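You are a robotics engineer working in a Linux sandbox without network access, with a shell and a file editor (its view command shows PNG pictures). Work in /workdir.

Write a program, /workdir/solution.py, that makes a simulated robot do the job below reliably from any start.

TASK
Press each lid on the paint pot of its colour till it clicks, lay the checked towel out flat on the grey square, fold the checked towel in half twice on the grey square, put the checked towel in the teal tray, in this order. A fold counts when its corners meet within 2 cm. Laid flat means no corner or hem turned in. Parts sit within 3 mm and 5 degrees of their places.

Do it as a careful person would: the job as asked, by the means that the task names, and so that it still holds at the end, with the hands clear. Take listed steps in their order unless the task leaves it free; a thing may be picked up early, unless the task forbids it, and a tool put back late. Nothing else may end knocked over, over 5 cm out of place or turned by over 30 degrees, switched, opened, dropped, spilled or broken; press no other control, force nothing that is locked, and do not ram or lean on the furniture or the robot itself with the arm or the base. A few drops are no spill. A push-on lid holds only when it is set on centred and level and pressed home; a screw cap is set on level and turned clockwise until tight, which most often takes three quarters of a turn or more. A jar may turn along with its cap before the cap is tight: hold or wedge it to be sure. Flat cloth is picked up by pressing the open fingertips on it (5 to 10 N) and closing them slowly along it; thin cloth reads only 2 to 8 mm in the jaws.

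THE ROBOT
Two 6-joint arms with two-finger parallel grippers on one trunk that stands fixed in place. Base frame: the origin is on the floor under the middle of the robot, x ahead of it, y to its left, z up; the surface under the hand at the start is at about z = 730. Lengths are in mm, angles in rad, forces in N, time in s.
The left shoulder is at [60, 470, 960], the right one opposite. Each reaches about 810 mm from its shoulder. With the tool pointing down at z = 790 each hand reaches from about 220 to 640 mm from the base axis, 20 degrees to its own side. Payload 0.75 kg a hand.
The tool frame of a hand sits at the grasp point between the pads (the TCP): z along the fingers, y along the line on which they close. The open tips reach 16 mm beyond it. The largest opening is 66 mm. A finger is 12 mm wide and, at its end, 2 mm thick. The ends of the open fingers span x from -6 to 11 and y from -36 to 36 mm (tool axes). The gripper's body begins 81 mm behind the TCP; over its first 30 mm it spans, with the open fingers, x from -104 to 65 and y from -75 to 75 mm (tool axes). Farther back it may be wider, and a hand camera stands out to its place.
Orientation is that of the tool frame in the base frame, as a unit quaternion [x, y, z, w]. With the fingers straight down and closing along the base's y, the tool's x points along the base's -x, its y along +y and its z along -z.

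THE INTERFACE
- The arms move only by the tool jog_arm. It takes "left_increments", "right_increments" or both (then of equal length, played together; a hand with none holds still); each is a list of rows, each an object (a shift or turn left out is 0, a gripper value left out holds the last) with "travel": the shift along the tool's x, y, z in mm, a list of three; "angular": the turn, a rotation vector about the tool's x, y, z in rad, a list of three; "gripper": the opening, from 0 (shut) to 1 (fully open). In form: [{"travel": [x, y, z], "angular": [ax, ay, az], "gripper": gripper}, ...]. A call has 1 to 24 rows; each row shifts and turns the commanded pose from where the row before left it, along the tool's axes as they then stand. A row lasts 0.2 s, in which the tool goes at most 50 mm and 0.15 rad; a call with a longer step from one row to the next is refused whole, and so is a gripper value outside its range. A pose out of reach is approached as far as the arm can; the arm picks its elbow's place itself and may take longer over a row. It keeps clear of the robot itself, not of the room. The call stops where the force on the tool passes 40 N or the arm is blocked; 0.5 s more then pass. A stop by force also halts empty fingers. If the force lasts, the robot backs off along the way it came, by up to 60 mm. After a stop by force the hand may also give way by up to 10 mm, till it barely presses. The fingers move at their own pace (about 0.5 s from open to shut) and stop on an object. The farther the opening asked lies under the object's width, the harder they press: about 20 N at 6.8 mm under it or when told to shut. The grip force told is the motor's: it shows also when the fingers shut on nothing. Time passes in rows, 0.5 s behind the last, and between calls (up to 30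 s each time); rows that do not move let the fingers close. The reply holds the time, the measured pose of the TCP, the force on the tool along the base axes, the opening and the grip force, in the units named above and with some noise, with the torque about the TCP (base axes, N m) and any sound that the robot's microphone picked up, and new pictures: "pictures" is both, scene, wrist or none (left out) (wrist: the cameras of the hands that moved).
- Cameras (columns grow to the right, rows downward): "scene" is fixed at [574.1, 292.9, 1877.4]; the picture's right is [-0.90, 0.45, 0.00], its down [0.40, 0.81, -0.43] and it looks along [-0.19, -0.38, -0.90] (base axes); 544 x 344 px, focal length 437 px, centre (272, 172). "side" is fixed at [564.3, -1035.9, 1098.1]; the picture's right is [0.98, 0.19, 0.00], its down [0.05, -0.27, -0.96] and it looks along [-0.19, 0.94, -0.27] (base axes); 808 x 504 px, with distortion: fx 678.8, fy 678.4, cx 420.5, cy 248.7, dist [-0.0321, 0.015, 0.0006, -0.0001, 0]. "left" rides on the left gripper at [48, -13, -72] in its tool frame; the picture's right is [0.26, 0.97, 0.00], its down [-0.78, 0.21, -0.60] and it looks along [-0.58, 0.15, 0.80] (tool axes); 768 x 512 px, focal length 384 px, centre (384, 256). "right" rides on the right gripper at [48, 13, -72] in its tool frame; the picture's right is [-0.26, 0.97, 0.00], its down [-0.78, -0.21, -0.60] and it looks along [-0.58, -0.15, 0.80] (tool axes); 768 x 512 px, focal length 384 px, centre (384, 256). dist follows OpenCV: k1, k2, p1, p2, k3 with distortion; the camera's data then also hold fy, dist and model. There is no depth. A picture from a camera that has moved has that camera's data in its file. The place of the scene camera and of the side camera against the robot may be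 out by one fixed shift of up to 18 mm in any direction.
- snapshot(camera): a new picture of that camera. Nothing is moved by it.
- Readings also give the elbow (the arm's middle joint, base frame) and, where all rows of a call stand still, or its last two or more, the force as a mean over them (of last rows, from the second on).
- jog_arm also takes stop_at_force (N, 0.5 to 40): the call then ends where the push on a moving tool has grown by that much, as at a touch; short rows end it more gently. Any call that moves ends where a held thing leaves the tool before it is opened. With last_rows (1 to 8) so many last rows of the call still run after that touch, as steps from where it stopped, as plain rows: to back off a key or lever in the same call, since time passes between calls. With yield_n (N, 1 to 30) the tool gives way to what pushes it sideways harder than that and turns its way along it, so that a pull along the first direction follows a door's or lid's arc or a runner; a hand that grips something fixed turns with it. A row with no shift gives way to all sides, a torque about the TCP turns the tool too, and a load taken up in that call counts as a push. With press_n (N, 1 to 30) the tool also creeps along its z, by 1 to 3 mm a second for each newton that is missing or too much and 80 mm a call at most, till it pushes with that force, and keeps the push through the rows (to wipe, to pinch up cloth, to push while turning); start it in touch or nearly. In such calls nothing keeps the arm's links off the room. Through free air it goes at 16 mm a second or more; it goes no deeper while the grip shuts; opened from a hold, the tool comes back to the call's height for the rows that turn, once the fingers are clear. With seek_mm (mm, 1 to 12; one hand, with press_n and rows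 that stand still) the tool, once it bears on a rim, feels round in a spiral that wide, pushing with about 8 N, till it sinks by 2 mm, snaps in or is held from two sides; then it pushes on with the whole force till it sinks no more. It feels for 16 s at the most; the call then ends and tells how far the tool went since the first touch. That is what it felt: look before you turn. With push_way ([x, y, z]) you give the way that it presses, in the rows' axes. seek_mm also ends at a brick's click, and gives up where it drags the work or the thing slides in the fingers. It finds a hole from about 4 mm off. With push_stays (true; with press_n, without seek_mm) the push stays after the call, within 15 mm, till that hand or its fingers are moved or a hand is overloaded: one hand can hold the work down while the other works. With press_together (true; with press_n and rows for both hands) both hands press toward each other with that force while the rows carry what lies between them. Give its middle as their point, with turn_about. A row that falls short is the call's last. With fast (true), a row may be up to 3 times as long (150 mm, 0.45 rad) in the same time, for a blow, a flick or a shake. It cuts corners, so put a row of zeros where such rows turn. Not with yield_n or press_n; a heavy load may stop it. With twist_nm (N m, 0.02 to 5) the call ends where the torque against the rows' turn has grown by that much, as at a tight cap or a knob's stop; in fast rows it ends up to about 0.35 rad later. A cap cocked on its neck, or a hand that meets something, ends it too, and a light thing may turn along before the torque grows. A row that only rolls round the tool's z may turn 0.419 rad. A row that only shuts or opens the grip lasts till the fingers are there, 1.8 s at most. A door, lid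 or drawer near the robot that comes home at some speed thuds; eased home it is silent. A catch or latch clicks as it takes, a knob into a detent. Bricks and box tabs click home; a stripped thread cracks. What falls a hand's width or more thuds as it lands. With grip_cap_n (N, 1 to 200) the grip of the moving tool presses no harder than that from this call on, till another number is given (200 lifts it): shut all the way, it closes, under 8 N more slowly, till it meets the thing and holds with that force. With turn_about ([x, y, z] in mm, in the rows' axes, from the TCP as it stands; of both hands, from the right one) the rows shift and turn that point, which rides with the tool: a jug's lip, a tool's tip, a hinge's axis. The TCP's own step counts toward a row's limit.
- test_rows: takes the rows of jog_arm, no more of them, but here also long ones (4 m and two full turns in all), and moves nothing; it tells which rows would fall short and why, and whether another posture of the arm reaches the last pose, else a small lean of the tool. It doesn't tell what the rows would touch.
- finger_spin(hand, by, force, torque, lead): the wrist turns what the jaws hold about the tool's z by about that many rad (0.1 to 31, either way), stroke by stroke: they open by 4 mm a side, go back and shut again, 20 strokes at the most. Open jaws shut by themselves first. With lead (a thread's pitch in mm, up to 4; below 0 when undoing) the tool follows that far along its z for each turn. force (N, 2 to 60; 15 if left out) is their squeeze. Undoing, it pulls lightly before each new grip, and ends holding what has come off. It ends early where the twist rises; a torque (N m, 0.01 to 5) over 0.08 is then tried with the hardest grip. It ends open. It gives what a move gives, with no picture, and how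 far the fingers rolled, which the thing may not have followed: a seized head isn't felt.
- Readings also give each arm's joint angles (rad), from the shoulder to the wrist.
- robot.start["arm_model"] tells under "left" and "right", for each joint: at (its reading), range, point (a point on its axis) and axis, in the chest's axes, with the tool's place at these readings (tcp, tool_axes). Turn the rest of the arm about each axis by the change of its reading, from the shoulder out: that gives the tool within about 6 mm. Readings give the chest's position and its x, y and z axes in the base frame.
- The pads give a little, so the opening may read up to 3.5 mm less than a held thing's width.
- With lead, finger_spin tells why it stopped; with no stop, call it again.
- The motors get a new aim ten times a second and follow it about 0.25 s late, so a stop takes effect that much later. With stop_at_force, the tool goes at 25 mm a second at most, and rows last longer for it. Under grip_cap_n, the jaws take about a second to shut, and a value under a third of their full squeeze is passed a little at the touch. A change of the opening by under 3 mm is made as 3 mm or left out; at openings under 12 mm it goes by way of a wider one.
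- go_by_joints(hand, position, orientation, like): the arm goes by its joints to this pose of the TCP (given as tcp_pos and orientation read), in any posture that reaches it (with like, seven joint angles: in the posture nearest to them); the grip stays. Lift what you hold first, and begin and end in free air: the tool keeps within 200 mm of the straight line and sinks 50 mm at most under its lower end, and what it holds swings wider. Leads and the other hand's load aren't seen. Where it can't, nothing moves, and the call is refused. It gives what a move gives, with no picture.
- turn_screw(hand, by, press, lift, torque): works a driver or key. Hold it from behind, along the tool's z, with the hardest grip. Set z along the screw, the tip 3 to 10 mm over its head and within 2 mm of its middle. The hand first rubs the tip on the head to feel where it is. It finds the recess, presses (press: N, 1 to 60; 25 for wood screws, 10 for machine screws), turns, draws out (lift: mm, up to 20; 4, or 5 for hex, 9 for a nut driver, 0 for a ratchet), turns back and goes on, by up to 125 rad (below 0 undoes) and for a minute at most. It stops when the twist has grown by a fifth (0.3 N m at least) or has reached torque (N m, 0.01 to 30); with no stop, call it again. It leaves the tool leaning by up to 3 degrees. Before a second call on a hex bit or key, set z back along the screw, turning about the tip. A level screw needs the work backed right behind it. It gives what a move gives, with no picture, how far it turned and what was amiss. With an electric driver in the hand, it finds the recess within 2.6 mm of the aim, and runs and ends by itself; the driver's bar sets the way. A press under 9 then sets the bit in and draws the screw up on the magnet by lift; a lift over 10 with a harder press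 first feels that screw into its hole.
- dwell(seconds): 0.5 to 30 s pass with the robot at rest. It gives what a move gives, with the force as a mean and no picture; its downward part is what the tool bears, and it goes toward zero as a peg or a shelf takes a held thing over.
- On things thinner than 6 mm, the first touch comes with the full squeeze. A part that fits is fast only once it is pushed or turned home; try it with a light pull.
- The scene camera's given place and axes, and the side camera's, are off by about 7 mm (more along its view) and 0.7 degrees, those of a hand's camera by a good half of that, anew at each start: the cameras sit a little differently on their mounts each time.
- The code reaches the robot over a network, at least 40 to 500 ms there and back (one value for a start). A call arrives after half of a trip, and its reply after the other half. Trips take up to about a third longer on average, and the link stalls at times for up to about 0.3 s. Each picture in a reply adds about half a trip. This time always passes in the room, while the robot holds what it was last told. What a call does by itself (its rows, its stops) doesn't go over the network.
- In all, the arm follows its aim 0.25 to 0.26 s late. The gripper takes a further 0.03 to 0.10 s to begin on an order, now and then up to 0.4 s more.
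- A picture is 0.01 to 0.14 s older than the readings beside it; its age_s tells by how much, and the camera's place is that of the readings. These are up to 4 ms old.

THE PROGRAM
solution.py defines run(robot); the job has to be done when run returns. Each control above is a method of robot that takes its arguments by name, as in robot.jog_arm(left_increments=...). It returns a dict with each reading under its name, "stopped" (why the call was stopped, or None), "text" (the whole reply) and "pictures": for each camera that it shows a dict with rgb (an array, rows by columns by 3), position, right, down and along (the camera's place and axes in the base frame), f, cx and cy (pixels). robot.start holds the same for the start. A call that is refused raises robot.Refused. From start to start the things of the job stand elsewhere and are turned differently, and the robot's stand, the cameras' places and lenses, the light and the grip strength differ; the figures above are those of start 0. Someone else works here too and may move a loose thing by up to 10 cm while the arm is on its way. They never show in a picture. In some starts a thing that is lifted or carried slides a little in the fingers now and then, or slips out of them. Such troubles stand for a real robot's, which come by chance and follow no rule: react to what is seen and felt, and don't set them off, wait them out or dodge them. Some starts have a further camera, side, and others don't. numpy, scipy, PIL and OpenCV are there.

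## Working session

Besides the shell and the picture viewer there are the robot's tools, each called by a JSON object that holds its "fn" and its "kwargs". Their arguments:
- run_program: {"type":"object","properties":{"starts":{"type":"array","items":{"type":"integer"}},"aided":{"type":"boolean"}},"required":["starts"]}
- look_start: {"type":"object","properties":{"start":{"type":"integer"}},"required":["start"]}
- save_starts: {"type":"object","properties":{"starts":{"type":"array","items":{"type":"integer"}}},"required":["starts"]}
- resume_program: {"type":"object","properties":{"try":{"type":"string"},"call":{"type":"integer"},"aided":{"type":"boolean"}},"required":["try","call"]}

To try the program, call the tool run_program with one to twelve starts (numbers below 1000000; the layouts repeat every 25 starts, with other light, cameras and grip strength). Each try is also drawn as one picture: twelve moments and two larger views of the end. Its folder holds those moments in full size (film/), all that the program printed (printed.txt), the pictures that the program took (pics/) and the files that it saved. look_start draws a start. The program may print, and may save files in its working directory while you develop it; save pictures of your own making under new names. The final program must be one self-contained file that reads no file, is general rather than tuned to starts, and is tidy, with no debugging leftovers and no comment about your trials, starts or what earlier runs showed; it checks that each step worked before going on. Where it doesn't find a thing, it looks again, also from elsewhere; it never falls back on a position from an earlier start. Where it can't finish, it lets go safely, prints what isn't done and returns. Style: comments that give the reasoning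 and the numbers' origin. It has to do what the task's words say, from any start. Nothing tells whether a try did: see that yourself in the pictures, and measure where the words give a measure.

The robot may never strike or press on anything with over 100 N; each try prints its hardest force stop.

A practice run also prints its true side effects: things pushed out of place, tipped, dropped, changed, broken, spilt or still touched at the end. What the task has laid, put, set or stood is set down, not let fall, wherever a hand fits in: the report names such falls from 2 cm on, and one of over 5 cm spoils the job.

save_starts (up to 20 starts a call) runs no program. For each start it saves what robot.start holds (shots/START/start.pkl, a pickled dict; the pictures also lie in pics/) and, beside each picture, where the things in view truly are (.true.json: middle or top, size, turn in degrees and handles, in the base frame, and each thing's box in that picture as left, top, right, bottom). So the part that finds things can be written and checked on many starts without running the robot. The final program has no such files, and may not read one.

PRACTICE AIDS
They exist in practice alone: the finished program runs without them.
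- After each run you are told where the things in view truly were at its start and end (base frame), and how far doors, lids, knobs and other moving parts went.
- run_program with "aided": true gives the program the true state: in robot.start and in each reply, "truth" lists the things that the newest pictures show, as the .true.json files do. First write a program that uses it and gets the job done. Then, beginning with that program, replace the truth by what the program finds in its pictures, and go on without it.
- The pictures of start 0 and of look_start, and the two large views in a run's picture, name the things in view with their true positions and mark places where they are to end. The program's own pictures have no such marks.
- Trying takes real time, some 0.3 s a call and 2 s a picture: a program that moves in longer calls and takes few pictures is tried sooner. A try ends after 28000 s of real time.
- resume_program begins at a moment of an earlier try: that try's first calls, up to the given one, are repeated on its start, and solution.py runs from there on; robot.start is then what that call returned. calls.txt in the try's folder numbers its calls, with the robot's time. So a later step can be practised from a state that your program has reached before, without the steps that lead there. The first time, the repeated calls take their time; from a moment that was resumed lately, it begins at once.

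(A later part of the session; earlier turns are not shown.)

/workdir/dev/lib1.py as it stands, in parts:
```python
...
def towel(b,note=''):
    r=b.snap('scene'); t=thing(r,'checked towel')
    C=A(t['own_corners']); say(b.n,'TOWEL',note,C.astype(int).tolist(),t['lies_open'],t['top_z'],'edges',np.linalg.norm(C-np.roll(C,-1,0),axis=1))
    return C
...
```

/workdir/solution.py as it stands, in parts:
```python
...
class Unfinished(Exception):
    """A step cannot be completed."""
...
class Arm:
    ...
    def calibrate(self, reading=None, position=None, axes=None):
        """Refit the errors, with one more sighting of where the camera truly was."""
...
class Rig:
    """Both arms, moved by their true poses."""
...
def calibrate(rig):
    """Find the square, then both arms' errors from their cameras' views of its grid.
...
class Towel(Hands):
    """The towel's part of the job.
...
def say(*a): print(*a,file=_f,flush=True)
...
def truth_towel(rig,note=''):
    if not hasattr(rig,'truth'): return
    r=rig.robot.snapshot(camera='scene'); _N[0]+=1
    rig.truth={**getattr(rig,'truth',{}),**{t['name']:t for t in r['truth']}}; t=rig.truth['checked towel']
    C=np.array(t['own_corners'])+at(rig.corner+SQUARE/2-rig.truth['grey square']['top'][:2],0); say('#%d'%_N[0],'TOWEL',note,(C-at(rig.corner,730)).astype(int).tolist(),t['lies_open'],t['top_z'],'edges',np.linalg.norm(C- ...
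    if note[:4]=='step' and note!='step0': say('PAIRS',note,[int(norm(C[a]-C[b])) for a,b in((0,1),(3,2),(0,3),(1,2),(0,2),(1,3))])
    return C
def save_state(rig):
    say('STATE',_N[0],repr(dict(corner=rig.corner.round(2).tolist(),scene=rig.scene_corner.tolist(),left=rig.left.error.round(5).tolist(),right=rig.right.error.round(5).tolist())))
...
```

```bash
cd /workdir; cat src/c_square.py src/d_lidsee.py src/e_lids.py; cat mk.py; cat lg.sh summ.sh last.sh; ls dev
```

```text
# ---------------------------------------------------------------- the grey square and calibration

def rim_score(image, seen):
    """For each cell, how well the square's rim fits with its near right corner there.

    The square is blue-grey and the counter around it half as bright again.
    The image has cells of 2 mm.
    """
    level = np.log(cv2.GaussianBlur(image, (0, 0), 0.8).mean(2) + 5)
    colour = np.log(cv2.GaussianBlur(image / white_of(image[seen]), (0, 0), 1.5) + 0.02)
    blue, green = colour[..., 2] - colour[..., 0], colour[..., 1] - colour[..., 0]
    grey = seen & (blue > 0.06) & (blue < 0.45) & (green < 0.25)
    size = (SQUARE / 2).astype(int)
    score = np.zeros(level.shape)
    for axis, inward in ((0, 1), (1, 1), (1, -1)):  # the far rim lies in the wall's shadow
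        inner, outer = (np.roll(level, -k * inward, axis) for k in (3, -3))
        rim = np.roll(grey, -3 * inward, axis) & np.roll(seen, 3 * inward, axis) & (outer - inner > 0.25)
        length = size[1 - axis]
        total = ndimage.uniform_filter1d(rim.astype(float), length, 1 - axis, mode="constant",
                                         origin=-(length // 2)) * length
        score += total if inward > 0 else ndimage.shift(total, (0, -size[1]), order=0)
    return cv2.GaussianBlur(score, (0, 0), 1.5)


def find_square(view):
    """The square's near right corner in a picture of the whole counter, or None."""
    low = vec(50, -500)
    score = rim_score(*view.from_above(low, (900, 900), 2.0))
    best = np.unravel_index(np.argmax(score), score.shape)
    return low + 2.0 * np.array(best) if score[best] > 80 else None


def grid_points(view, corner):
    """Points on the square's faint grid lines, and the lines' directions, in pixels."""
    pixels = view.pixels()
    rays = view.rays(pixels)
    place = view.on_plane(pixels, TABLE) - corner
    usable = view.free & np.all((place > 0) & (place < SQUARE), 2)
    usable &= rays[..., 2] < -0.35 * np.linalg.norm(rays, axis=2)  # too flat a view blurs the lines
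    smooth = cv2.GaussianBlur(view.rgb.astype(np.float32), (0, 0), 2) + 3
    blue, level = np.log(smooth[..., 2] / smooth[..., 0]), np.log(smooth.mean(2))
    if usable.sum() < 5000:
        return np.zeros((0, 2)), np.zeros((0, 2))
    sample = usable & (blue >= np.percentile(blue[usable], 70))  # the towel is never the bluer of the two
    usable &= (abs(blue - np.median(blue[sample])) < 0.09) & (abs(level - np.median(level[sample])) < 0.4)
    usable = cv2.erode(cv2.morphologyEx(usable.astype(np.uint8), cv2.MORPH_CLOSE, np.ones((5, 5))),
                       np.ones((11, 11))) > 0
    if usable.sum() < 3000:
        return np.zeros((0, 2)), np.zeros((0, 2))

    # A bright line is a crest: curved down across itself, with no slope at its middle.
    light = cv2.GaussianBlur(np.log(view.rgb.astype(np.float32).mean(2) + 5), (0, 0), 1.3)
    du, dv = (cv2.Sobel(light, -1, *order) / 8 for order in ((1, 0), (0, 1)))
    uu, uv, vv = (cv2.Sobel(d, -1, *order) / 8 for d, order in ((du, (1, 0)), (du, (0, 1)), (dv, (0, 1))))
    crest = np.maximum(np.hypot((uu - vv) / 2, uv) - (uu + vv) / 2, 0)
    angle = 0.5 * np.arctan2(cv2.GaussianBlur(-uv * crest, (0, 0), 2.5),
                             cv2.GaussianBlur((vv - uu) / 2 * crest, (0, 0), 2.5))
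    nu, nv = np.cos(angle), np.sin(angle)
    bend = -(uu * nu * nu + 2 * uv * nu * nv + vv * nv * nv)
    offset = (du * nu + dv * nv) / np.maximum(bend, 1e-9)
    on_line = usable & (bend > 3.7 * np.median(abs(uu[usable]))) & (abs(offset) < 0.6)  # 2.5 times the grain
    _, labels, stats, _ = cv2.connectedComponentsWithStats(on_line.astype(np.uint8))
    on_line &= (stats[:, 2:4].max(1) >= 10)[labels]
    normal = np.column_stack([nu[on_line], nv[on_line]])
    points = pixels[on_line] + offset[on_line, None] * normal
    every = max(1, len(points) // 1500)
    return points[::every], (normal[:, ::-1] * (-1, 1))[::every]


def grid_pose(view, corner, search):
    """The camera's pose as the grid shows it, or None; with search, from a guess that is degrees off.

    The grid repeats, so the position is the one nearest to the view's own.
    """
    points, along = grid_points(view, corner)
    if len(points) < 300:
        return None

    def spread(rays, spin):  # where rays meet the table, per mm of the camera's height
        rays = rays @ turn(spin).T
        return rays[:, :2] / -rays[:, 2:]

    rays, still = view.rays(points), np.zeros(3)
    height = view.position[2] - TABLE
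    way = spread(view.rays(points + along), still) - spread(rays, still)
    which = np.arange(len(points)), (abs(way[:, 0]) > abs(way[:, 1])).astype(int)  # the coordinate a line fixes
    if min(np.bincount(which[1], minlength=2)) < 80:
        return None
    pixel = height * np.linalg.norm(spread(view.rays(points + along[:, ::-1] * (1, -1)), still)
                                    - spread(rays, still), axis=1)
    guess = np.r_[still, height, view.position[:2] - corner - GRID_START]
    if search:
        # The right turn and height make the lines periodic, wherever they lie.
        best, heights, fixed = 0.0, height + np.arange(-16, 17, max(2.0, 0.02 * height)), which[1][::4]
        angles = np.radians(np.arange(-10.5, 11, 1.5))
        for spin in np.stack(np.meshgrid(angles, angles, angles), -1).reshape(-1, 3):
            lines = spread(rays[::4], spin)[np.arange(len(fixed)), fixed]
            waves = np.exp((2j * np.pi / GRID * np.outer(heights, lines)).astype(np.complex64))
            sums = np.column_stack([waves[:, fixed == k].sum(1) for k in (0, 1)])
            strength = abs(sums).sum(1)
            if strength.max() > best:
                best, k = strength.max(), strength.argmax()
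                guess = np.r_[spin, heights[k], -np.angle(sums[k]) * GRID / (2 * np.pi)]

    def misses(x):
        return wrap((spread(rays, x[:3]) * x[3] + x[4:])[which], GRID) / pixel

    for tolerance in (4.0, 1.5, 0.6):
        guess = least_squares(misses, guess, loss="cauchy", f_scale=tolerance, x_scale=[0.01] * 3 + [1] * 3).x
    if np.mean(abs(misses(guess)) < 1) < 0.75:
        return None
    xy = view.position[:2] + wrap(guess[4:] + corner + GRID_START - view.position[:2], GRID)
    return at(xy, TABLE + guess[3]), turn(guess[:3]) @ view.axes


def count_squares(view, corner):
    """How many mm of whole grid squares a view's position is out by, told by the square's rim; or None."""
    low = corner - 160
    score = rim_score(*view.from_above(low, corner + SQUARE + 160, 2.0))
    steps = [vec(i, j) * GRID for i in range(-2, 3) for j in range(-2, 3)]
    scores = [score[tuple(((corner + s - low) / 2).round().astype(int))] for s in steps]
    second, best = np.argsort(scores)[-2:]
    return steps[best] if scores[best] > scores[second] + 12 else None


def calibrate(rig):
    """Find the square, then both arms' errors from their cameras' views of its grid.

    The poses differ in stretch, height, lean and roll, so that each joint's error shows by itself.
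    """
    rig.corner = find_square(View(rig.robot.start["pictures"]["scene"]))
    if rig.corner is None:
        rig.move({rig.left: rig.left.reaching(vec(300, 470, 1050))})
        rig.corner = find_square(rig.overview())
    rig.scene_corner = rig.corner
    if rig.corner is None:
        rig.corner = find_square(rig.look(rig.left))
    if rig.corner is None:
        raise Unfinished("the grey square is not to be seen")
    tours = {  # from the square's corner: x, y, height; then yaw and extra lean
        rig.left: [(110, 200, 250, -90, 0), (220, 140, 70, -40, 15), (300, 300, 80, -130, 0),
                   (110, 250, 70, 20, 0), (150, 400, 260, -20, -20)],
        rig.right: [(90, -60, 230, 80, 0), (120, 50, 110, 10, 0), (230, 20, 140, 140, 0),
                    (110, -170, 280, 75, 20), (200, -160, 190, 95, 0)]}
    for arm, tour in tours.items():
        for x, y, height, yaw, lean in tour + tour[:3]:
            if len(arm.sightings) == len(tour):
                break
            tip = at(rig.corner + (x, y), TABLE + height)
            rig.move({arm: (tip, tool(yaw, arm.lean_for(tip) + lean, arm.bearing(tip)))}, width=OPEN)
            view = rig.look(arm)
            found = grid_pose(view, rig.corner, search=len(arm.sightings) < 3)
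            if found is None:
                continue
            if not arm.sightings:
                view.position, view.axes = found
                slip = count_squares(view, rig.corner)
                if slip is None:
                    continue
                found = view.position - at(slip, 0), view.axes
                if arm is rig.left:  # this arm tells better than the scene camera where the square is
                    moved = (arm.camera(view.reading)[0] - found[0])[:2]
                    rig.corner, found = rig.corner + moved, (found[0] + at(moved, 0), found[1])
            arm.calibrate(view.reading, *found)
            say('cal', arm.name, rig.corner, np.degrees(arm.error[:9]), arm.error[9:], 'pred', view.position - found[0], np.degrees(rotvec(view.axes @ found[1].T)))
        if len(arm.sightings) < 3:
            raise Unfinished("the %s hand's camera does not make out the square's grid" % arm.name)


# ---------------------------------------------------------------- seeing lids and pots

LID_RADIUS, LID_HEIGHT = 17.0, 11.0
RIM_RADIUS, RIM_Z, POT_PITCH = 13.5, 771.0, 54.0  # the middle of a pot's white rim; the pots' spacing
# Hue, and the least chroma as a share of white, in the order in which the pots stand.
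# Glare pales a lid but keeps both. Wood has the orange's hue with a chroma of 0.3.
PAINTS = {"blue": (221, 0.17), "yellow": (49, 0.22), "purple": (265, 0.13), "orange": (23, 0.38)}


def circle(count):
    angles = np.linspace(0, 360, count, endpoint=False)
    return np.column_stack([*heading(angles), 0 * angles])


def hue_chroma(rgb, white):
    hsv = cv2.cvtColor(np.atleast_3d(rgb / white).astype(np.float32), cv2.COLOR_RGB2HSV)
    return hsv[..., 0], hsv[..., 1] * hsv[..., 2]


def paint_strength(view, colour):
    """Each pixel's chroma where it has this paint's hue; 1 is the least that a lid has."""
    hue, chroma = hue_chroma(cv2.GaussianBlur(view.rgb.astype(np.float32), (0, 0), 0.8), view.white)
    own_hue, least = PAINTS[colour]
    return chroma / least * np.clip((17 - abs(wrap(hue - own_hue))) / 6, 0, 1)


def fit_lid(view, colour, top, up=UP, loose=np.eye(3)[:2]):
    """Refine a lid's top centre on its outline, moving it along the loose directions only.

    Also gives the share of the outline that was found.
    """
    strength = np.sqrt(paint_strength(view, colour) + 0.5)  # the root lets a dim side count like a bright top
    outward = circle(72) @ turn(np.cross(UP, up)).T
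    for reach in (7.0, 4.0, 2.0, 1.5):
        rim = top + LID_RADIUS * outward
        # Where the side faces the camera, the outline is the lid's lower edge.
        rim -= LID_HEIGHT * np.outer(np.sum(outward * (view.position - rim), 1) > 0, up)
        steps = np.arange(-reach - 1, reach + 1.01, 0.125)
        probes = rim[:, None] + steps[:, None] * outward[:, None]
        profile, free = view.sample(strength, probes), view.sample(view.free, probes) > 0.99
        drop = (profile[:, :-16] - profile[:, 16:] + profile[:, 4:-12] - profile[:, 12:-4]) / 2
        drop *= free[:, :-16] & free[:, 16:]
        best = drop.argmax(1)
        found = (drop.max(1) > 0.15) & (best > 0) & (best < drop.shape[1] - 1)
        if found.sum() < 10:
            return top, 0.0
        rays = (rim - view.position)[found]
        # How far the outline moves outward for a shift of the lid.
        gain = outward[found] - np.outer(np.sum(outward[found] * rays, 1) / (rays @ up), up)
        gain, offset = gain @ loose.T, steps[best[found] + 8]
        shift = least_squares(lambda x: np.r_[gain @ x - offset, 0.1 * x], np.zeros(len(loose)),
                              loss="cauchy", f_scale=reach / 3).x
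        top = top + shift @ loose
    return top, np.sum(abs(gain @ shift - offset) < 1.2) / len(outward)


def find_lid(view, colour, area, pot):
    """The top centre of the lid of this colour on the counter, between the area's corners; or None."""
    cells = view.cells(*area, 2.0, TABLE + LID_HEIGHT)
    mask = (view.sample(paint_strength(view, colour), cells) > 1) & (view.sample(view.free, cells) > 0.99)
    labels, count = ndimage.label(mask)
    best, best_share = None, 0.3  # the towel may hide more than half of a lid
    for k in 1 + np.flatnonzero(np.bincount(labels.ravel(), minlength=count + 1)[1:] > 60):
        top = cells[labels == k].mean(0)
        if pot is not None and min(norm(view.on_plane(view.project(top), z) - pot[:2]) for z in (750, 760, 770)) < 18:
            continue
        top, share = fit_lid(view, colour, top)
        if share > best_share:
            best, best_share = top, share
    return best


def rim_likeness(view, centres):
    """How much of a white rim, brighter than what lies inside and outside it, shows around each centre."""
    pale = np.log((view.rgb / view.white).min(2) + 0.1).astype(np.float32)
    free = view.free.astype(np.float32)
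    inside, outside = 0.0, 0.0
    for way in circle(24):
        inner, rim, outer = (view.sample(pale, centres + (RIM_RADIUS + d) * way) for d in (-2.3, 0, 2.3))
        seen = (view.sample(free, centres + RIM_RADIUS * way) > 0.99) / 24
        inside = inside + seen * np.clip((rim - inner) / 0.4, -0.5, 1)
        outside = outside + seen * np.clip((rim - outer) / 0.15, -0.5, 1)
    return np.sqrt(np.maximum(inside, 0) * np.maximum(outside, 0))


def find_pots(view, area):
    """The rim centres of the open pots between the area's corners, by the colour of their paint."""
    centres = view.cells(*area, 1.0, RIM_Z)
    score = rim_likeness(view, centres)
    pots = {}
    for peak in centres[(score == ndimage.maximum_filter(score, 25)) & (score > 0.55)]:
        paint = view.sample(view.rgb, peak + 6 * circle(12)).mean(1, keepdims=True)
        hue, chroma = (value.item() for value in hue_chroma(paint, view.white))
        near = view.cells(peak - 1.5, peak + 1.5, 0.1, RIM_Z)
        fine = ndimage.gaussian_filter(rim_likeness(view, near), 3)
        for colour, (own_hue, least) in PAINTS.items():
            if abs(wrap(hue - own_hue)) < 14 and chroma > least / 2:
                pots[colour] = near[np.unravel_index(fine.argmax(), fine.shape)]
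    return pots

# ---------------------------------------------------------------- putting the lids on

SEATED = RIM_Z + 4.5  # the top of a lid that is home
LENS = vec(48, 0, -88)  # the hand camera from the fingertips, in tool axes
# Where the right hand looks for lids and pots: x and y from the square's corner, height, yaw.
LOOKOUTS = [(230, -230, 300, -80), (230, -370, 300, -80), (120, -300, 280, 0), (280, -300, 280, 0),
            (230, -80, 300, -80), (280, -100, 280, 0), (100, -330, 200, -40), (280, -400, 200, 60)]


class Lids:
    """The right hand puts the four lids on."""

    def __init__(self, rig, towel):
        self.rig, self.arm, self.towel = rig, rig.right, towel
        self.area = rig.corner + (-25, -490), rig.corner + (WALL, 30)  # the counter right of the square
        self.lids, self.pots, self.closed = {}, {}, []
        self.source = None  # the hand's pose where it took the lid that it holds

    def run(self):
        for colour in PAINTS:
            for _ in range(6):
                if self.fetch(colour) and self.set_on(colour):
                    break
                self.let_go()
            else:
                raise Unfinished("the %s lid is not on its pot" % colour)
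            self.closed.append(colour)

    def look(self):
        view = self.rig.look(self.arm)
        self.pots.update(find_pots(view, self.area))
        return view

    def survey(self, colour):
        """Look around until this colour's lid and pot are both known."""
        for x, y, height, yaw in LOOKOUTS:
            if colour in self.lids and colour in self.pots:
                break
            self.rig.travel(self.arm, *self.arm.reaching(at(self.rig.corner + (x, y), TABLE + height), yaw))
            view = self.look()
            for other in PAINTS:
                top = None if other in self.closed else find_lid(view, other, self.area, self.pots.get(other))
                if top is not None:
                    self.lids[other] = top
        say('survey', self.lids, self.pots)
        return colour in self.lids and colour in self.pots

    def grasp_axes(self, top, pot, clutter=lambda yaw: 0.0):
        """The most upright hand that has room at a lid and reaches its pot; both tips stay level."""
        tip, options = at(top, TABLE + 4), []
        needed = self.arm.lean_for(pot, stretch=EASY_STRETCH)
        for off in range(-165, 166, 15):
            yaw = self.arm.bearing(top) + off
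            for lean in range(-35, 36, 7):
                hull = tip + HULL @ tool(yaw, lean).T
                bumps = sum(norm(point[:2] - other[:2]) < 40 for point in hull[hull[:, 2] < SEATED + 8]
                            for other in self.pots.values())
                cost = abs(off) / 15 + 2 * abs(lean) + 4 * max(0, needed - abs(lean)) + clutter(yaw) + 100 * bumps
                options.append((cost, tool(yaw, lean)))
        return self.rig.best_axes(self.arm, tip, options)

    def surroundings(self, view, colour, top):
        """A cost for each yaw of what lies where the fingers would come down, and whether the towel is in the way."""
        cells = view.cells(top - 70, top + 70, 1.0, TABLE + 5)
        rgb, seen = view.sample(view.rgb, cells), view.sample(view.free, cells) > 0.99
        own = view.sample(paint_strength(view, colour), cells) > 0.3
        own = ndimage.binary_dilation(own & (np.linalg.norm(cells - top, axis=2) < 30), iterations=4)
        things = (hue_chroma(rgb, view.white)[1] > 0.14) & seen & ~own
        cloth = ndimage.binary_opening(stripes_in(rgb, view.white) & seen & ~own, iterations=2)
        things[0, 0] = cloth[0, 0] = True  # so that a distance is defined on a bare counter too
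        # White cloth reaches up to 20 mm past the last stripe.
        to_things, to_cloth = ndimage.distance_transform_edt(~things), ndimage.distance_transform_edt(~cloth) - 20

        def gap(distance, yaw):
            return min(distance[tuple((70 + side * 26 * across(heading(yaw))).astype(int))] for side in (-1, 1))

        def clutter(yaw):
            return 4 * max(0.0, 20 - min(gap(to_things, yaw), gap(to_cloth, yaw)))

        face = top + np.concatenate([radius * circle(24) for radius in (7, 11, 14)])
        hidden = np.mean(view.sample(paint_strength(view, colour), face) < 0.6) > 0.06
        return clutter, hidden or max(gap(to_cloth, yaw) for yaw in range(0, 180, 15)) < 5

    def fetch(self, colour):
        """Pick a lid up, looking once more from just above it: things get moved."""
        rig, arm = self.rig, self.arm
        if not self.survey(colour):
            self.towel.take_to_square()  # it may hide the lid
            return False
        top = self.lids.pop(colour)
        axes = self.grasp_axes(top, self.pots[colour])
        for attempt in range(3):
            rig.travel(arm, at(top, TABLE + 4) - 48 * axes[:, 2], axes, width=50)
            view = self.look()
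            found = find_lid(view, colour, (top[:2] - 120, top[:2] + 120), self.pots[colour])
            say('lid', colour, top, found)
            if found is None:
                return False
            moved, top = norm(found - top), found
            if moved > 15:
                axes = self.grasp_axes(top, self.pots[colour])
                continue
            clutter, covered = self.surroundings(view, colour, top)
            if covered and self.towel.take_to_square():
                return False
            better = self.grasp_axes(top, self.pots[colour], clutter)
            if attempt == 2 or norm(rotvec(axes.T @ better)) < 0.1:
                break
            axes = better
        else:
            return False
        grasp = at(top, TABLE + 3.5 + 6 * abs(axes[2, 0]))  # a leaning tip's corner lies lower
        for back in (20, 9, 0):
            if rig.move({arm: (grasp - back * axes[:, 2], axes)}, step=10, stop_at_force=14)["stopped"]:
                return False
        rig.grip([arm], 0, grip_cap_n=200)
        tip, axes = arm.pose()
        # The lid's top centre and its upward axis, in tool axes; the jaws centre it along y.
        self.held, self.held_up = axes.T @ (top - tip) * (1, 0, 1), axes.T @ UP
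        self.source = tip, axes
        return self.holding()

    def holding(self):
        return abs(self.arm.width - 2 * LID_RADIUS + 1) < 2.5 and self.arm.squeeze > 5

    def let_go(self):
        """After a failure: a lid still in the fingers goes back where it lay."""
        rig, arm = self.rig, self.arm
        if self.source is not None and self.holding():
            tip, axes = self.source
            rig.travel(arm, tip - 45 * axes[:, 2], axes)
            rig.move({arm: (tip, axes)}, step=8, stop_at_force=10)
        rig.grip([arm], 50)

    def above_pot(self, colour):
        """Take the lid to where its pot shows past it; gives the rim's centre and the hand's axes, or None."""
        rig, arm = self.rig, self.arm
        for _ in range(4):
            pot = self.pots.pop(colour)
            options = []
            for off in range(-165, 166, 15):  # turned about the upright only, the lid stays level
                axes = turn(UP * np.radians(arm.bearing(pot) + off + 90 - bearing(self.source[1][:2, 1])))
                axes = axes @ self.source[1]
                options.append((abs(off) / 15, axes @ turn(np.cross(self.held_up, axes.T @ UP))))
            axes = rig.best_axes(arm, at(pot, SEATED - 7), options)
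            # The pot goes on the camera's line of sight that passes just outside the held lid.
            lens, sight = axes @ LENS, axes @ (vec(14, 0, 40) - LENS)
            tip = pot - lens + sight * (40 + lens[2]) / sight[2]
            rig.travel(arm, tip, axes, height=SEATED + 40, step=35)
            view = self.look()
            if not self.holding():
                self.pots.setdefault(colour, pot)
                return None
            if colour in self.pots and norm(self.pots[colour] - pot) < 12:
                # A lid may have slid in the fingers on the way.
                level = np.array([np.cross(view.hand_axes[:, 1], view.hand_axes @ self.held_up)])
                top, share = fit_lid(view, colour, view.tip + view.hand_axes @ self.held,
                                     view.hand_axes @ self.held_up, level)
                say('pot', pot, self.pots[colour], 'held', self.held, view.hand_axes.T @ (top - view.tip), share)
                if share > 0.25:
                    self.held = view.hand_axes.T @ (top - view.tip)
                return self.pots[colour], axes
            if colour not in self.pots:  # the pots have been moved: search for them with an empty hand
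                self.pots.clear()
                return None
        return None

    def set_on(self, colour):
        """Lower the lid over the rim, press till it clicks, let go and look."""
        rig, arm = self.rig, self.arm
        snaps = rig.snaps
        for _ in range(3):
            found = self.above_pot(colour)
            if found is None:
                return False
            pot, axes = found
            home = at(pot, SEATED) - axes @ self.held
            rig.move({arm: (home + 26 * UP, axes)}, step=10)
            for height in (17, 11, 8):  # the lid's edge meets the rim 6 mm over home
                rig.move({arm: (home + height * UP + at(arm.tip - home, 0) * 0.3, axes)}, step=6)
            rig.move({arm: (home - 6 * UP + at(arm.tip - home, 0) * 0.3, axes)}, step=2.5, stop_at_force=6)
            say('touch', arm.tip - home)
            if abs(arm.tip[2] - home[2]) < 3.5 or rig.snaps > snaps:
                break
        else:
            return False  # it kept landing on the rim
        self.press(snaps, (7, 12, 17))
        rig.move({arm: (arm.tip + 2 * UP, axes)})
        rig.grip([arm], 46)
        for attempt in range(3):
            rig.move({arm: (at(pot, SEATED) - 42 * axes[:, 2], axes)}, step=20, width=46)
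            view = self.look()
            top, share = fit_lid(view, colour, at(pot, SEATED))
            say('on pot', top - pot, share, rig.snaps - snaps)
            if colour in find_pots(view, (pot[:2] - 30, pot[:2] + 30)) or share < 0.5 or norm((top - pot)[:2]) > 12:
                return False
            if rig.snaps > snaps:
                return True
            if attempt < 2:  # it slid in the fingers before it clicked: press on its top
                rig.move({arm: (top + 12 * UP, axes)}, step=10, width=10)
                rig.move({arm: (top - 10 * UP, axes)}, step=3, stop_at_force=5)
                self.press(snaps, (10, 16, 22, 28))
        return False

    def press(self, snaps, forces):
        """Press by steps, since a large step overshoots, and no harder than the click needs."""
        for force in forces:
            if self.rig.snaps == snaps:
                self.rig.press(self.arm, [{}] * 6, force)

import sys,glob,pickle,re
args=sys.argv[1:]; extra=''
if '--from' in args:
    i=args.index('--from'); run=args[i+1]; del args[i:i+2]
    s=int(run.split('start')[1])%25
    d=pickle.load(open(f'/workdir/shots/{s}/start.pkl','rb'))
    st=[l for l in open(f'/workdir/runs/{run}/log.txt') if l.startswith('STATE')][0].split(' ',2)[2]
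    extra=f"\nMODEL={d['arm_model']!r}\nSTATE={st}\ndef resumed(robot):\n    robot.start['arm_model']=MODEL; robot.start['chest position']=[0,0,960]\n    rig=Rig(robot); load_state(rig,STATE); save_state(rig); return rig\n"
parts=[open(p).read() for p in sorted(glob.glob('/workdir/src/*.py'))]
parts+= [open('/workdir/dev/devlog.py').read(),extra]+[open(p).read() for p in args]
s='\n'.join(parts); compile(s,'s','exec'); open('/workdir/solution.py','w').write(s)
#!/bin/bash
# lg.sh RUN regex width
for d in runs/$1_start*; do echo "== ${d#runs/}"; grep -E "${2:-TOWEL|PINCH|STOP|short|SHAPE}" $d/log.txt | sed -e 's/\(\.[0-9]\)[0-9]\{2,\}/\1/g' -e 's/TOWEL//' -e 's/, /,/g' -e 's/run\///' | cut -c1-${3:-150}; done
#!/bin/bash
# summ.sh RUN pattern
for d in runs/$1_start*; do echo "== ${d#runs/}"; grep -E "${2:-TOWEL [a-z]|PINCH|STOP|short|TAUT}" $d/log.txt | sed -e 's/edges.*//' -e 's/\(\.[0-9]\)[0-9]\{2,\}/\1/g' -e 's/TOWEL//' -e 's/, /,/g'| cut -c1-${3:-130}; done
#!/bin/bash
# last.sh RUN... : log summary and a sheet of the last outlines
for r in "$@"; do ./lg.sh $r 'VARI|TOWEL|PINCH|PAIRS (fold|tray)|STOP|short|SHAPE|Error' | sed 's/edges.*//'; done
python3 mont.py tmp/m.png 4 1 $(for r in "$@"; do ls runs/${r}_start*/o*.png | tail -1; done)
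both.py
devlog.py
e1.py
e10.py
e11.py
e12.py
e13.py
e14.py
e15.py
e16.py
e17.py
e18.py
e19.py
e2.py
e20.py
e21.py
e22.py
e23.py
e24.py
e25.py
e26.py
e27.py
e28.py
e29.py
e3.py
e30.py
e31.py
e32.py
e33.py
e34.py
e35.py
e36.py
e37.py
e38.py
e39.py
e4.py
e40.py
e41.py
e42.py
e5.py
e6.py
e7.py
e8.py
e9.py
grid0.py
lib0.py
lib1.py
show.py
tools.py
tw.py
```

```bash
cd /workdir; cat dev/tw.py; cat > dev/tw2.py <<'EOF'
CAP=700
_tr=trace
def trace(rig,rows,reply,options):
    _tr(rig,rows,reply,options); rig.t=reply['time_s']
_sp=Towel.spread
def sp(self,o):
    if self.rig.t>CAP: raise Unfinished('time cap')
    _sp(self,o)
Towel.spread=sp
def run(robot):
    rig=Rig(robot); towel=Towel(rig)
    try:
        calibrate(rig); save_state(rig); towel.run(); print('DONE', rig.t); say('ALLDONE',rig.t)
    except (Unfinished, robot.Refused) as reason:
        say('UNFINISHED', reason); print(reason)
    truth_towel(rig,'step3')
EOF
python3 mk.py dev/tw2.py; python3 -m pyflakes solution.py 2>/dev/null | head; cat tmp/hm3.py
```

```text
def level_axes(rig,arm,tip,yaw=None,weight=0.3):
    opts=[]
    for off in range(-165,166,15):
        y=arm.bearing(tip)+off if yaw is None else yaw+15*round((arm.bearing(tip)+off-yaw)/15)
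        for lean in range(-42,43,7):
            opts.append((abs(off)/15+2*abs(lean)+(0 if yaw is None else weight*abs(wrap(y-yaw,180))),tool(y,lean)))
    return rig.best_axes(arm,tip,opts)
def pinch(rig,arm,xy,yaw=None,opening=50,force=8,n=5,z=TABLE,pics=True,weight=1.0,**k):
    axes=level_axes(rig,arm,at(xy,TABLE),yaw,weight)
    rig.travel(arm,at(xy,z+45),axes,height=max(800,z+45),width=opening)
    if pics: rig.look(arm)
    rig.move({arm:(at(xy,z+18),axes)},step=15)
    rig.move({arm:(at(xy,TABLE+3),axes)},step=8,stop_at_force=12)
    way=(arm.read_axes.T@-UP).tolist()
    rig.jog({arm:[{}]*5},press_n=force*0.6,push_way=way)
    rows=[{},{},{}]+[{'gripper':float(w)/OPEN} for w in np.linspace(opening,0,n+1)[1:]]+[{},{}]
    rig.jog({arm:rows},press_n=force,push_way=way,**k)
    say('PINCH',arm.name,(opening,force,n,k),'yaw',bearing(-axes[:2,0]),'->',arm.width,arm.squeeze)
    rig.move({arm:(at(arm.tip,TABLE+30),axes)},step=15,width=0)
    rig.move({arm:(at(arm.tip,TABLE+30),axes)},step=15,width=0)
    if pics: rig.look(arm)
    return arm.width>0.8
def release(rig,arms,opening=36,up=70):
    rig.grip(arms,opening)
    rig.move({a:(a.tip+up*UP,a.pose()[1]) for a in arms},step=20)
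def variants(rig,arm,xy,yaw,z=TABLE):
    for o,f in ((50,8),(66,8),(66,10),(40,10)):
        if pinch(rig,arm,xy,yaw,o,f,z=z): return True
    raise Unfinished('pinch')
def inward(C,i,d):
    return C[i][:2]+d*unit((unit(C[i-1]-C[i])+unit(C[(i+1)%4]-C[i]))[:2])
import sys; sys.path.insert(0,'/workdir')
from lib import *
d=pickle.load(open('tmp/ears.pkl','rb')); ims=[]
for n in d:
    o=Outline.__new__(Outline); o.__dict__=d[n]; H=[h for h in o.hems() if h[0]>0.4]
    s,k=n[4:].split(':'); img=cv2.imread(f'runs/070_start{s}/o{int(k):03d}.png')
    px=lambda p:((np.asarray(p)[:2]-o.low)/CELL*2+0.5)[::-1].astype(int); a=np.maximum(px(o.points.min(0)-30),0)
    for sc,f,g in H:
        best=sc==max(h[0] for h in H)
        cv2.arrowedLine(img,tuple((px(f.point)-a).tolist()),tuple((px(g.point)-a).tolist()),(0,160,0) if best else (255,0,255),5,tipLength=0.06)
    cv2.putText(img,n[3:]+' %.2f'%(o.area/TOWEL.prod())+' '+','.join('%d'%(100*h[0]) for h in H),(5,30),0,1,(0,255,255),3); ims.append(img)
sheet(ims,8,scale=0.36)
```

{"fn": "run_program", "kwargs": {"starts": [0,1,2,7,8,12,17,19,23,24], "aided": true}}

```text
start 0: the program ran to its end; ended at 712 s after 346 calls; force stops 0; side effects: none; picture: runs/074_start0/film.png
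truly, at the start (base frame, mm): four-pot paint set middle [411.0, -517.0, 750.0], turned -90.0 degrees; blue paint lid middle [272.0, -402.0, 735.0], turned -98.0 degrees; yellow paint lid middle [425.0, -298.0, 735.0], turned 15.0 degrees; purple paint lid middle [397.0, -446.0, 735.0], turned -85.0 degrees; orange paint lid middle [451.0, -447.0, 735.0], turned 83.0 degrees; checked towel middle [320.0, -221.0, 747.0], its own corners [[232.0, -80.0, 749.0], [248.0, -161.0, 731.0], [428.0, -328.0, 731.0], [377.0, -182.0, 746.0]], 28% lying open; grey square top [430.0, 195.0, 730.0], turned -90.0 degrees; towel tray top [572.0, -260.0, 734.0], turned -90.0 degrees; teal tray middle [572.0, -260.0, 742.0], turned -90.0 degrees
truly, at the end (base frame, mm): four-pot paint set middle [411.0, -517.0, 750.0], turned -90.0 degrees; blue paint lid middle [272.0, -402.0, 735.0], turned -98.0 degrees; yellow paint lid middle [425.0, -298.0, 735.0], turned 15.0 degrees; purple paint lid middle [397.0, -446.0, 735.0], turned -85.0 degrees; orange paint lid middle [451.0, -447.0, 735.0], turned 83.0 degrees; checked towel middle [405.0, 141.0, 734.0], its own corners [[278.0, -57.0, 731.0], [529.0, -28.0, 731.0], [530.0, 336.0, 731.0], [276.0, 338.0, 738.0]], 90% lying open; grey square top [430.0, 195.0, 730.0], turned -90.0 degrees; towel tray top [572.0, -260.0, 734.0], turned -90.0 degrees; teal tray middle [572.0, -260.0, 742.0], turned -90.0 degrees
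truly, parts that move: second window handle turns from 0 (shut) to 90 (open) degrees: 0 at the start, 0 to 0 on the way, 0 at the end
time cap

start 1: the program ran to its end; ended at 762 s after 410 calls; force stops 0; side effects: none; picture: runs/074_start1/film.png
truly, at the start (base frame, mm): four-pot paint set middle [391.0, -479.0, 750.0], turned -90.0 degrees; blue paint lid middle [469.0, -233.0, 735.0], turned 13.0 degrees; yellow paint lid middle [595.0, -445.0, 735.0], turned 146.0 degrees; purple paint lid middle [307.0, -344.0, 735.0], turned -155.0 degrees; orange paint lid middle [468.0, -413.0, 735.0], turned -115.0 degrees; checked towel middle [331.0, -221.0, 753.0], its own corners [[260.0, -90.0, 731.0], [276.0, -141.0, 735.0], [401.0, -334.0, 735.0], [346.0, -191.0, 767.0]], 23% lying open; grey square top [480.0, 195.0, 730.0], turned -90.0 degrees; towel tray top [622.0, -260.0, 734.0], turned -90.0 degrees; teal tray middle [622.0, -260.0, 742.0], turned -90.0 degrees
truly, at the end (base frame, mm): four-pot paint set middle [391.0, -479.0, 750.0], turned -90.0 degrees; blue paint lid middle [469.0, -233.0, 735.0], turned 13.0 degrees; yellow paint lid middle [595.0, -445.0, 735.0], turned 146.0 degrees; purple paint lid middle [307.0, -344.0, 735.0], turned -155.0 degrees; orange paint lid middle [468.0, -413.0, 735.0], turned -115.0 degrees; checked towel middle [441.0, 156.0, 733.0], its own corners [[507.0, 400.0, 741.0], [319.0, 224.0, 744.0], [498.0, -83.0, 744.0], [306.0, 90.0, 742.0]], 58% lying open; grey square top [480.0, 195.0, 730.0], turned -90.0 degrees; towel tray top [622.0, -260.0, 734.0], turned -90.0 degrees; teal tray middle [622.0, -260.0, 742.0], turned -90.0 degrees
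truly, parts that move: second window handle turns from 0 (shut) to 90 (open) degrees: 0 at the start, 0 to 0 on the way, 0 at the end
time cap

start 2: the program ran to its end; ended at 742 s after 436 calls; force stops 0; side effects: none; picture: runs/074_start2/film.png
truly, at the start (base frame, mm): four-pot paint set middle [375.0, -524.0, 750.0], turned -86.0 degrees; blue paint lid middle [330.0, -379.0, 735.0], turned -172.0 degrees; yellow paint lid middle [613.0, -474.0, 735.0], turned -150.0 degrees; purple paint lid middle [273.0, -434.0, 735.0], turned 169.0 degrees; orange paint lid middle [445.0, -455.0, 735.0], turned 79.0 degrees; checked towel middle [399.0, -216.0, 749.0], its own corners [[352.0, -99.0, 731.0], [325.0, -182.0, 731.0], [498.0, -315.0, 735.0], [427.0, -222.0, 786.0]], 24% lying open; grey square top [480.0, 195.0, 730.0], turned -90.0 degrees; towel tray top [588.0, -212.0, 734.0], turned -77.0 degrees; teal tray middle [588.0, -212.0, 742.0], turned -77.0 degrees
truly, at the end (base frame, mm): four-pot paint set middle [375.0, -524.0, 750.0], turned -86.0 degrees; blue paint lid middle [330.0, -379.0, 735.0], turned -172.0 degrees; yellow paint lid middle [613.0, -474.0, 735.0], turned -150.0 degrees; purple paint lid middle [273.0, -434.0, 735.0], turned 169.0 degrees; orange paint lid middle [445.0, -455.0, 735.0], turned 79.0 degrees; checked towel middle [330.0, 286.0, 743.0], its own corners [[291.0, 203.0, 731.0], [366.0, 102.0, 731.0], [342.0, 349.0, 732.0], [320.0, 474.0, 735.0]], 44% lying open; grey square top [480.0, 195.0, 730.0], turned -90.0 degrees; towel tray top [588.0, -212.0, 734.0], turned -77.0 degrees; teal tray middle [588.0, -212.0, 742.0], turned -77.0 degrees
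time cap

start 7: the program ran to its end; ended at 787 s after 425 calls; force stops 0; side effects: none; picture: runs/074_start7/film.png
truly, at the start (base frame, mm): four-pot paint set middle [353.0, -509.0, 750.0], turned 84.0 degrees; blue paint lid middle [451.0, -340.0, 735.0], turned -171.0 degrees; yellow paint lid middle [591.0, -421.0, 735.0], turned -179.0 degrees; purple paint lid middle [278.0, -368.0, 735.0], turned -104.0 degrees; orange paint lid middle [537.0, -446.0, 735.0], turned -166.0 degrees; checked towel middle [414.0, -204.0, 753.0], its own corners [[381.0, -91.0, 735.0], [340.0, -146.0, 731.0], [488.0, -338.0, 746.0], [411.0, -164.0, 755.0]], 21% lying open; grey square top [480.0, 195.0, 730.0], turned -90.0 degrees; towel tray top [604.0, -170.0, 734.0], turned -86.0 degrees; teal tray middle [604.0, -170.0, 742.0], turned -86.0 degrees
truly, at the end (base frame, mm): four-pot paint set middle [353.0, -509.0, 750.0], turned 84.0 degrees; blue paint lid middle [451.0, -340.0, 735.0], turned -171.0 degrees; yellow paint lid middle [591.0, -421.0, 735.0], turned -179.0 degrees; purple paint lid middle [278.0, -368.0, 735.0], turned -104.0 degrees; orange paint lid middle [537.0, -446.0, 735.0], turned -166.0 degrees; checked towel middle [408.0, 169.0, 738.0], its own corners [[347.0, 272.0, 744.0], [444.0, 323.0, 739.0], [243.0, 80.0, 731.0], [477.0, -56.0, 731.0]], 52% lying open; grey square top [480.0, 195.0, 730.0], turned -90.0 degrees; towel tray top [604.0, -170.0, 734.0], turned -86.0 degrees
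time cap

start 8: the program ran to its end; ended at 701 s after 361 calls; force stops 0; side effects: none; picture: runs/074_start8/film.png
truly, at the start (base frame, mm): four-pot paint set middle [544.0, -447.0, 750.0], turned -88.0 degrees; blue paint lid middle [339.0, -495.0, 735.0], turned 86.0 degrees; yellow paint lid middle [502.0, -310.0, 735.0], turned 79.0 degrees; purple paint lid middle [357.0, -427.0, 735.0], turned -39.0 degrees; orange paint lid middle [508.0, -376.0, 735.0], turned 50.0 degrees; checked towel middle [386.0, -189.0, 748.0], its own corners [[302.0, -46.0, 733.0], [334.0, -117.0, 731.0], [462.0, -287.0, 731.0], [511.0, -155.0, 735.0]], 31% lying open; grey square top [530.0, 245.0, 730.0], turned -90.0 degrees; towel tray top [669.0, -220.0, 734.0], turned -91.0 degrees
truly, at the end (base frame, mm): four-pot paint set middle [544.0, -447.0, 750.0], turned -88.0 degrees; blue paint lid middle [339.0, -495.0, 735.0], turned 86.0 degrees; yellow paint lid middle [502.0, -310.0, 735.0], turned 79.0 degrees; purple paint lid middle [357.0, -427.0, 735.0], turned -39.0 degrees; orange paint lid middle [508.0, -376.0, 735.0], turned 50.0 degrees; checked towel middle [394.0, 316.0, 738.0], its own corners [[311.0, 146.0, 731.0], [356.0, 118.0, 736.0], [336.0, 492.0, 731.0], [366.0, 511.0, 735.0]], 44% lying open; grey square top [530.0, 245.0, 730.0], turned -90.0 degrees; towel tray top [669.0, -220.0, 734.0], turned -91.0 degrees; teal tray middle [669.0, -220.0, 742.0], turned -91.0 degrees
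truly, parts that move: second window handle turns from 0 (shut) to 90 (open) degrees: 0 at the start, 0 to 0 on the way, 0 at the end
time cap

start 12: the program ran to its end; ended at 776 s after 399 calls; force stops 0; side effects: none; picture: runs/074_start12/film.png
truly, at the start (base frame, mm): four-pot paint set middle [407.0, -412.0, 750.0], turned -93.0 degrees; blue paint lid middle [276.0, -254.0, 735.0], turned -167.0 degrees; yellow paint lid middle [587.0, -374.0, 735.0], turned 3.0 degrees; purple paint lid middle [265.0, -330.0, 735.0], turned -83.0 degrees; orange paint lid middle [390.0, -330.0, 735.0], turned 174.0 degrees; checked towel middle [397.0, -138.0, 749.0], its own corners [[312.0, -3.0, 731.0], [325.0, -77.0, 731.0], [477.0, -234.0, 766.0], [524.0, -145.0, 735.0]], 26% lying open; grey square top [480.0, 295.0, 730.0], turned -90.0 degrees; towel tray top [600.0, -104.0, 734.0], turned -93.0 degrees; teal tray middle [600.0, -104.0, 742.0], turned -93.0 degrees
truly, at the end (base frame, mm): four-pot paint set middle [407.0, -412.0, 750.0], turned -93.0 degrees; blue paint lid middle [276.0, -254.0, 735.0], turned -167.0 degrees; yellow paint lid middle [587.0, -374.0, 735.0], turned 3.0 degrees; purple paint lid middle [265.0, -330.0, 735.0], turned -83.0 degrees; orange paint lid middle [390.0, -330.0, 735.0], turned 174.0 degrees; checked towel middle [425.0, 215.0, 737.0], its own corners [[441.0, 438.0, 735.0], [359.0, 319.0, 731.0], [432.0, -24.0, 731.0], [347.0, 158.0, 735.0]], 42% lying open; grey square top [480.0, 295.0, 730.0], turned -90.0 degrees; towel tray top [603.0, -106.0, 734.0], turned -94.0 degrees
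time cap

start 17: the program ran to its end; ended at 736 s after 420 calls; force stops 0; side effects: none; picture: runs/074_start17/film.png
truly, at the start (base frame, mm): four-pot paint set middle [442.0, -465.0, 750.0], turned -89.0 degrees; blue paint lid middle [400.0, -359.0, 735.0], turned -155.0 degrees; yellow paint lid middle [497.0, -361.0, 735.0], turned -157.0 degrees; purple paint lid middle [627.0, -438.0, 735.0], turned -14.0 degrees; orange paint lid middle [515.0, -291.0, 735.0], turned 179.0 degrees; checked towel middle [466.0, -189.0, 752.0], its own corners [[375.0, -65.0, 742.0], [398.0, -132.0, 731.0], [563.0, -302.0, 757.0], [577.0, -128.0, 746.0]], 29% lying open; grey square top [530.0, 245.0, 730.0], turned -90.0 degrees; towel tray top [667.0, -243.0, 734.0], turned -89.0 degrees
truly, at the end (base frame, mm): four-pot paint set middle [442.0, -465.0, 750.0], turned -89.0 degrees; blue paint lid middle [400.0, -359.0, 735.0], turned -155.0 degrees; yellow paint lid middle [497.0, -361.0, 735.0], turned -157.0 degrees; purple paint lid middle [627.0, -438.0, 735.0], turned -14.0 degrees; orange paint lid middle [469.0, -252.0, 735.0], turned -119.0 degrees; checked towel middle [486.0, 121.0, 735.0], its own corners [[406.0, -27.0, 731.0], [502.0, -54.0, 743.0], [355.0, 272.0, 731.0], [531.0, 316.0, 752.0]], 52% lying open; grey square top [530.0, 245.0, 730.0], turned -90.0 degrees; towel tray top [667.0, -243.0, 734.0], turned -89.0 degrees; teal tray middle [667.0, -243.0, 742.0], turned -89.0 degrees
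time cap

start 19: the program ran to its end; ended at 715 s after 391 calls; force stops 0; side effects: none; picture: runs/074_start19/film.png
truly, at the start (base frame, mm): four-pot paint set middle [422.0, -415.0, 750.0], turned 97.0 degrees; blue paint lid middle [265.0, -396.0, 735.0], turned -23.0 degrees; yellow paint lid middle [500.0, -303.0, 735.0], turned 83.0 degrees; purple paint lid middle [277.0, -300.0, 735.0], turned 163.0 degrees; orange paint lid middle [336.0, -336.0, 735.0], turned 75.0 degrees; checked towel middle [338.0, -115.0, 749.0], its own corners [[246.0, 4.0, 735.0], [278.0, -72.0, 731.0], [422.0, -219.0, 731.0], [455.0, -75.0, 734.0]], 27% lying open; grey square top [480.0, 295.0, 730.0], turned -90.0 degrees; towel tray top [588.0, -90.0, 734.0], turned -94.0 degrees; teal tray middle [588.0, -90.0, 742.0], turned -94.0 degrees
truly, at the end (base frame, mm): four-pot paint set middle [422.0, -415.0, 750.0], turned 97.0 degrees; blue paint lid middle [265.0, -396.0, 735.0], turned -23.0 degrees; yellow paint lid middle [500.0, -303.0, 735.0], turned 83.0 degrees; purple paint lid middle [277.0, -300.0, 735.0], turned 163.0 degrees; orange paint lid middle [336.0, -336.0, 735.0], turned 75.0 degrees; checked towel middle [366.0, 218.0, 735.0], its own corners [[472.0, 425.0, 731.0], [237.0, 380.0, 753.0], [269.0, 35.0, 739.0], [475.0, 35.0, 733.0]], 79% lying open; grey square top [480.0, 295.0, 730.0], turned -90.0 degrees; towel tray top [588.0, -90.0, 734.0], turned -94.0 degrees; teal tray middle [588.0, -90.0, 742.0], turned -94.0 degrees
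truly, parts that move: second window handle turns from 0 (shut) to 90 (open) degrees: 0 at the start, 0 to 0 on the way, 0 at the end
time cap

start 23: the program ran to its end; ended at 789 s after 398 calls; force stops 0; side effects: none; picture: runs/074_start23/film.png
truly, at the start (base frame, mm): four-pot paint set middle [387.0, -367.0, 750.0], turned -105.0 degrees; blue paint lid middle [331.0, -265.0, 735.0], turned -172.0 degrees; yellow paint lid middle [540.0, -304.0, 735.0], turned 102.0 degrees; purple paint lid middle [342.0, -174.0, 735.0], turned 37.0 degrees; orange paint lid middle [596.0, -364.0, 735.0], turned 131.0 degrees; checked towel middle [367.0, -84.0, 749.0], its own corners [[272.0, 28.0, 731.0], [284.0, -21.0, 731.0], [474.0, -173.0, 731.0], [376.0, -51.0, 770.0]], 24% lying open; grey square top [530.0, 345.0, 730.0], turned -90.0 degrees; towel tray top [624.0, -70.0, 734.0], turned -79.0 degrees; teal tray middle [624.0, -70.0, 742.0], turned -79.0 degrees
truly, at the end (base frame, mm): four-pot paint set middle [387.0, -367.0, 750.0], turned -105.0 degrees; blue paint lid middle [331.0, -265.0, 735.0], turned -172.0 degrees; yellow paint lid middle [540.0, -304.0, 735.0], turned 102.0 degrees; purple paint lid middle [342.0, -174.0, 735.0], turned 37.0 degrees; orange paint lid middle [596.0, -364.0, 735.0], turned 131.0 degrees; checked towel middle [434.0, 244.0, 736.0], its own corners [[467.0, 477.0, 734.0], [361.0, 333.0, 731.0], [460.0, -3.0, 737.0], [345.0, 184.0, 731.0]], 51% lying open; grey square top [530.0, 345.0, 730.0], turned -90.0 degrees; towel tray top [624.0, -71.0, 734.0], turned -79.0 degrees; teal tray middle [624.0, -71.0, 742.0], turned -79.0 degrees
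truly, parts that move: second window handle turns from 0 (shut) to 90 (open) degrees: 0 at the start, 0 to 0 on the way, 0 at the end
time cap

start 24: the program ran to its end; ended at 836 s after 401 calls; force stops 0; side effects: none; picture: runs/074_start24/film.png
truly, at the start (base frame, mm): four-pot paint set middle [503.0, -464.0, 750.0], turned -87.0 degrees; blue paint lid middle [405.0, -380.0, 735.0], turned 53.0 degrees; yellow paint lid middle [680.0, -406.0, 735.0], turned 15.0 degrees; purple paint lid middle [300.0, -290.0, 735.0], turned -74.0 degrees; orange paint lid middle [266.0, -386.0, 735.0], turned 135.0 degrees; checked towel middle [311.0, -143.0, 748.0], its own corners [[212.0, -44.0, 731.0], [255.0, -104.0, 731.0], [420.0, -222.0, 731.0], [313.0, -104.0, 741.0]], 22% lying open; grey square top [480.0, 245.0, 730.0], turned -90.0 degrees; towel tray top [569.0, -151.0, 734.0], turned -90.0 degrees; teal tray middle [569.0, -151.0, 742.0], turned -90.0 degrees
truly, at the end (base frame, mm): four-pot paint set middle [503.0, -464.0, 750.0], turned -87.0 degrees; blue paint lid middle [405.0, -380.0, 735.0], turned 53.0 degrees; yellow paint lid middle [680.0, -406.0, 735.0], turned 15.0 degrees; purple paint lid middle [300.0, -290.0, 735.0], turned -74.0 degrees; orange paint lid middle [266.0, -386.0, 735.0], turned 135.0 degrees; checked towel middle [558.0, -135.0, 741.0], its own corners [[641.0, -228.0, 742.0], [623.0, -198.0, 735.0], [623.0, -211.0, 745.0], [646.0, -208.0, 745.0]], 26% lying open; grey square top [480.0, 245.0, 730.0], turned -90.0 degrees; towel tray top [568.0, -151.0, 734.0], turned -90.0 degrees; yellow t-shirt middle [447.0, 649.0, 782.0], its own corners (two of the hem, then the upper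 outer ends) [[544.0, 680.0, 779.0], [541.0, 616.0, 785.0], [475.0, 594.0, 780.0], [468.0, 705.0, 780.0]], the middle of its top edge [546.0, 650.0, 777.0], 27% lying open; folded yellow t-shirt middle [465.0, 643.0, 760.0], turned -89.0 degrees; folded yellow t-shirt middle [460.0, 647.0, 740.0], turned -91.0 degrees; teal tray middle [568.0, -151.0, 742.0], turned -90.0 degrees
truly, parts that move: second window handle turns from 0 (shut) to 90 (open) degrees: 0 at the start, 0 to 0 on the way, 0 at the end
time cap
```

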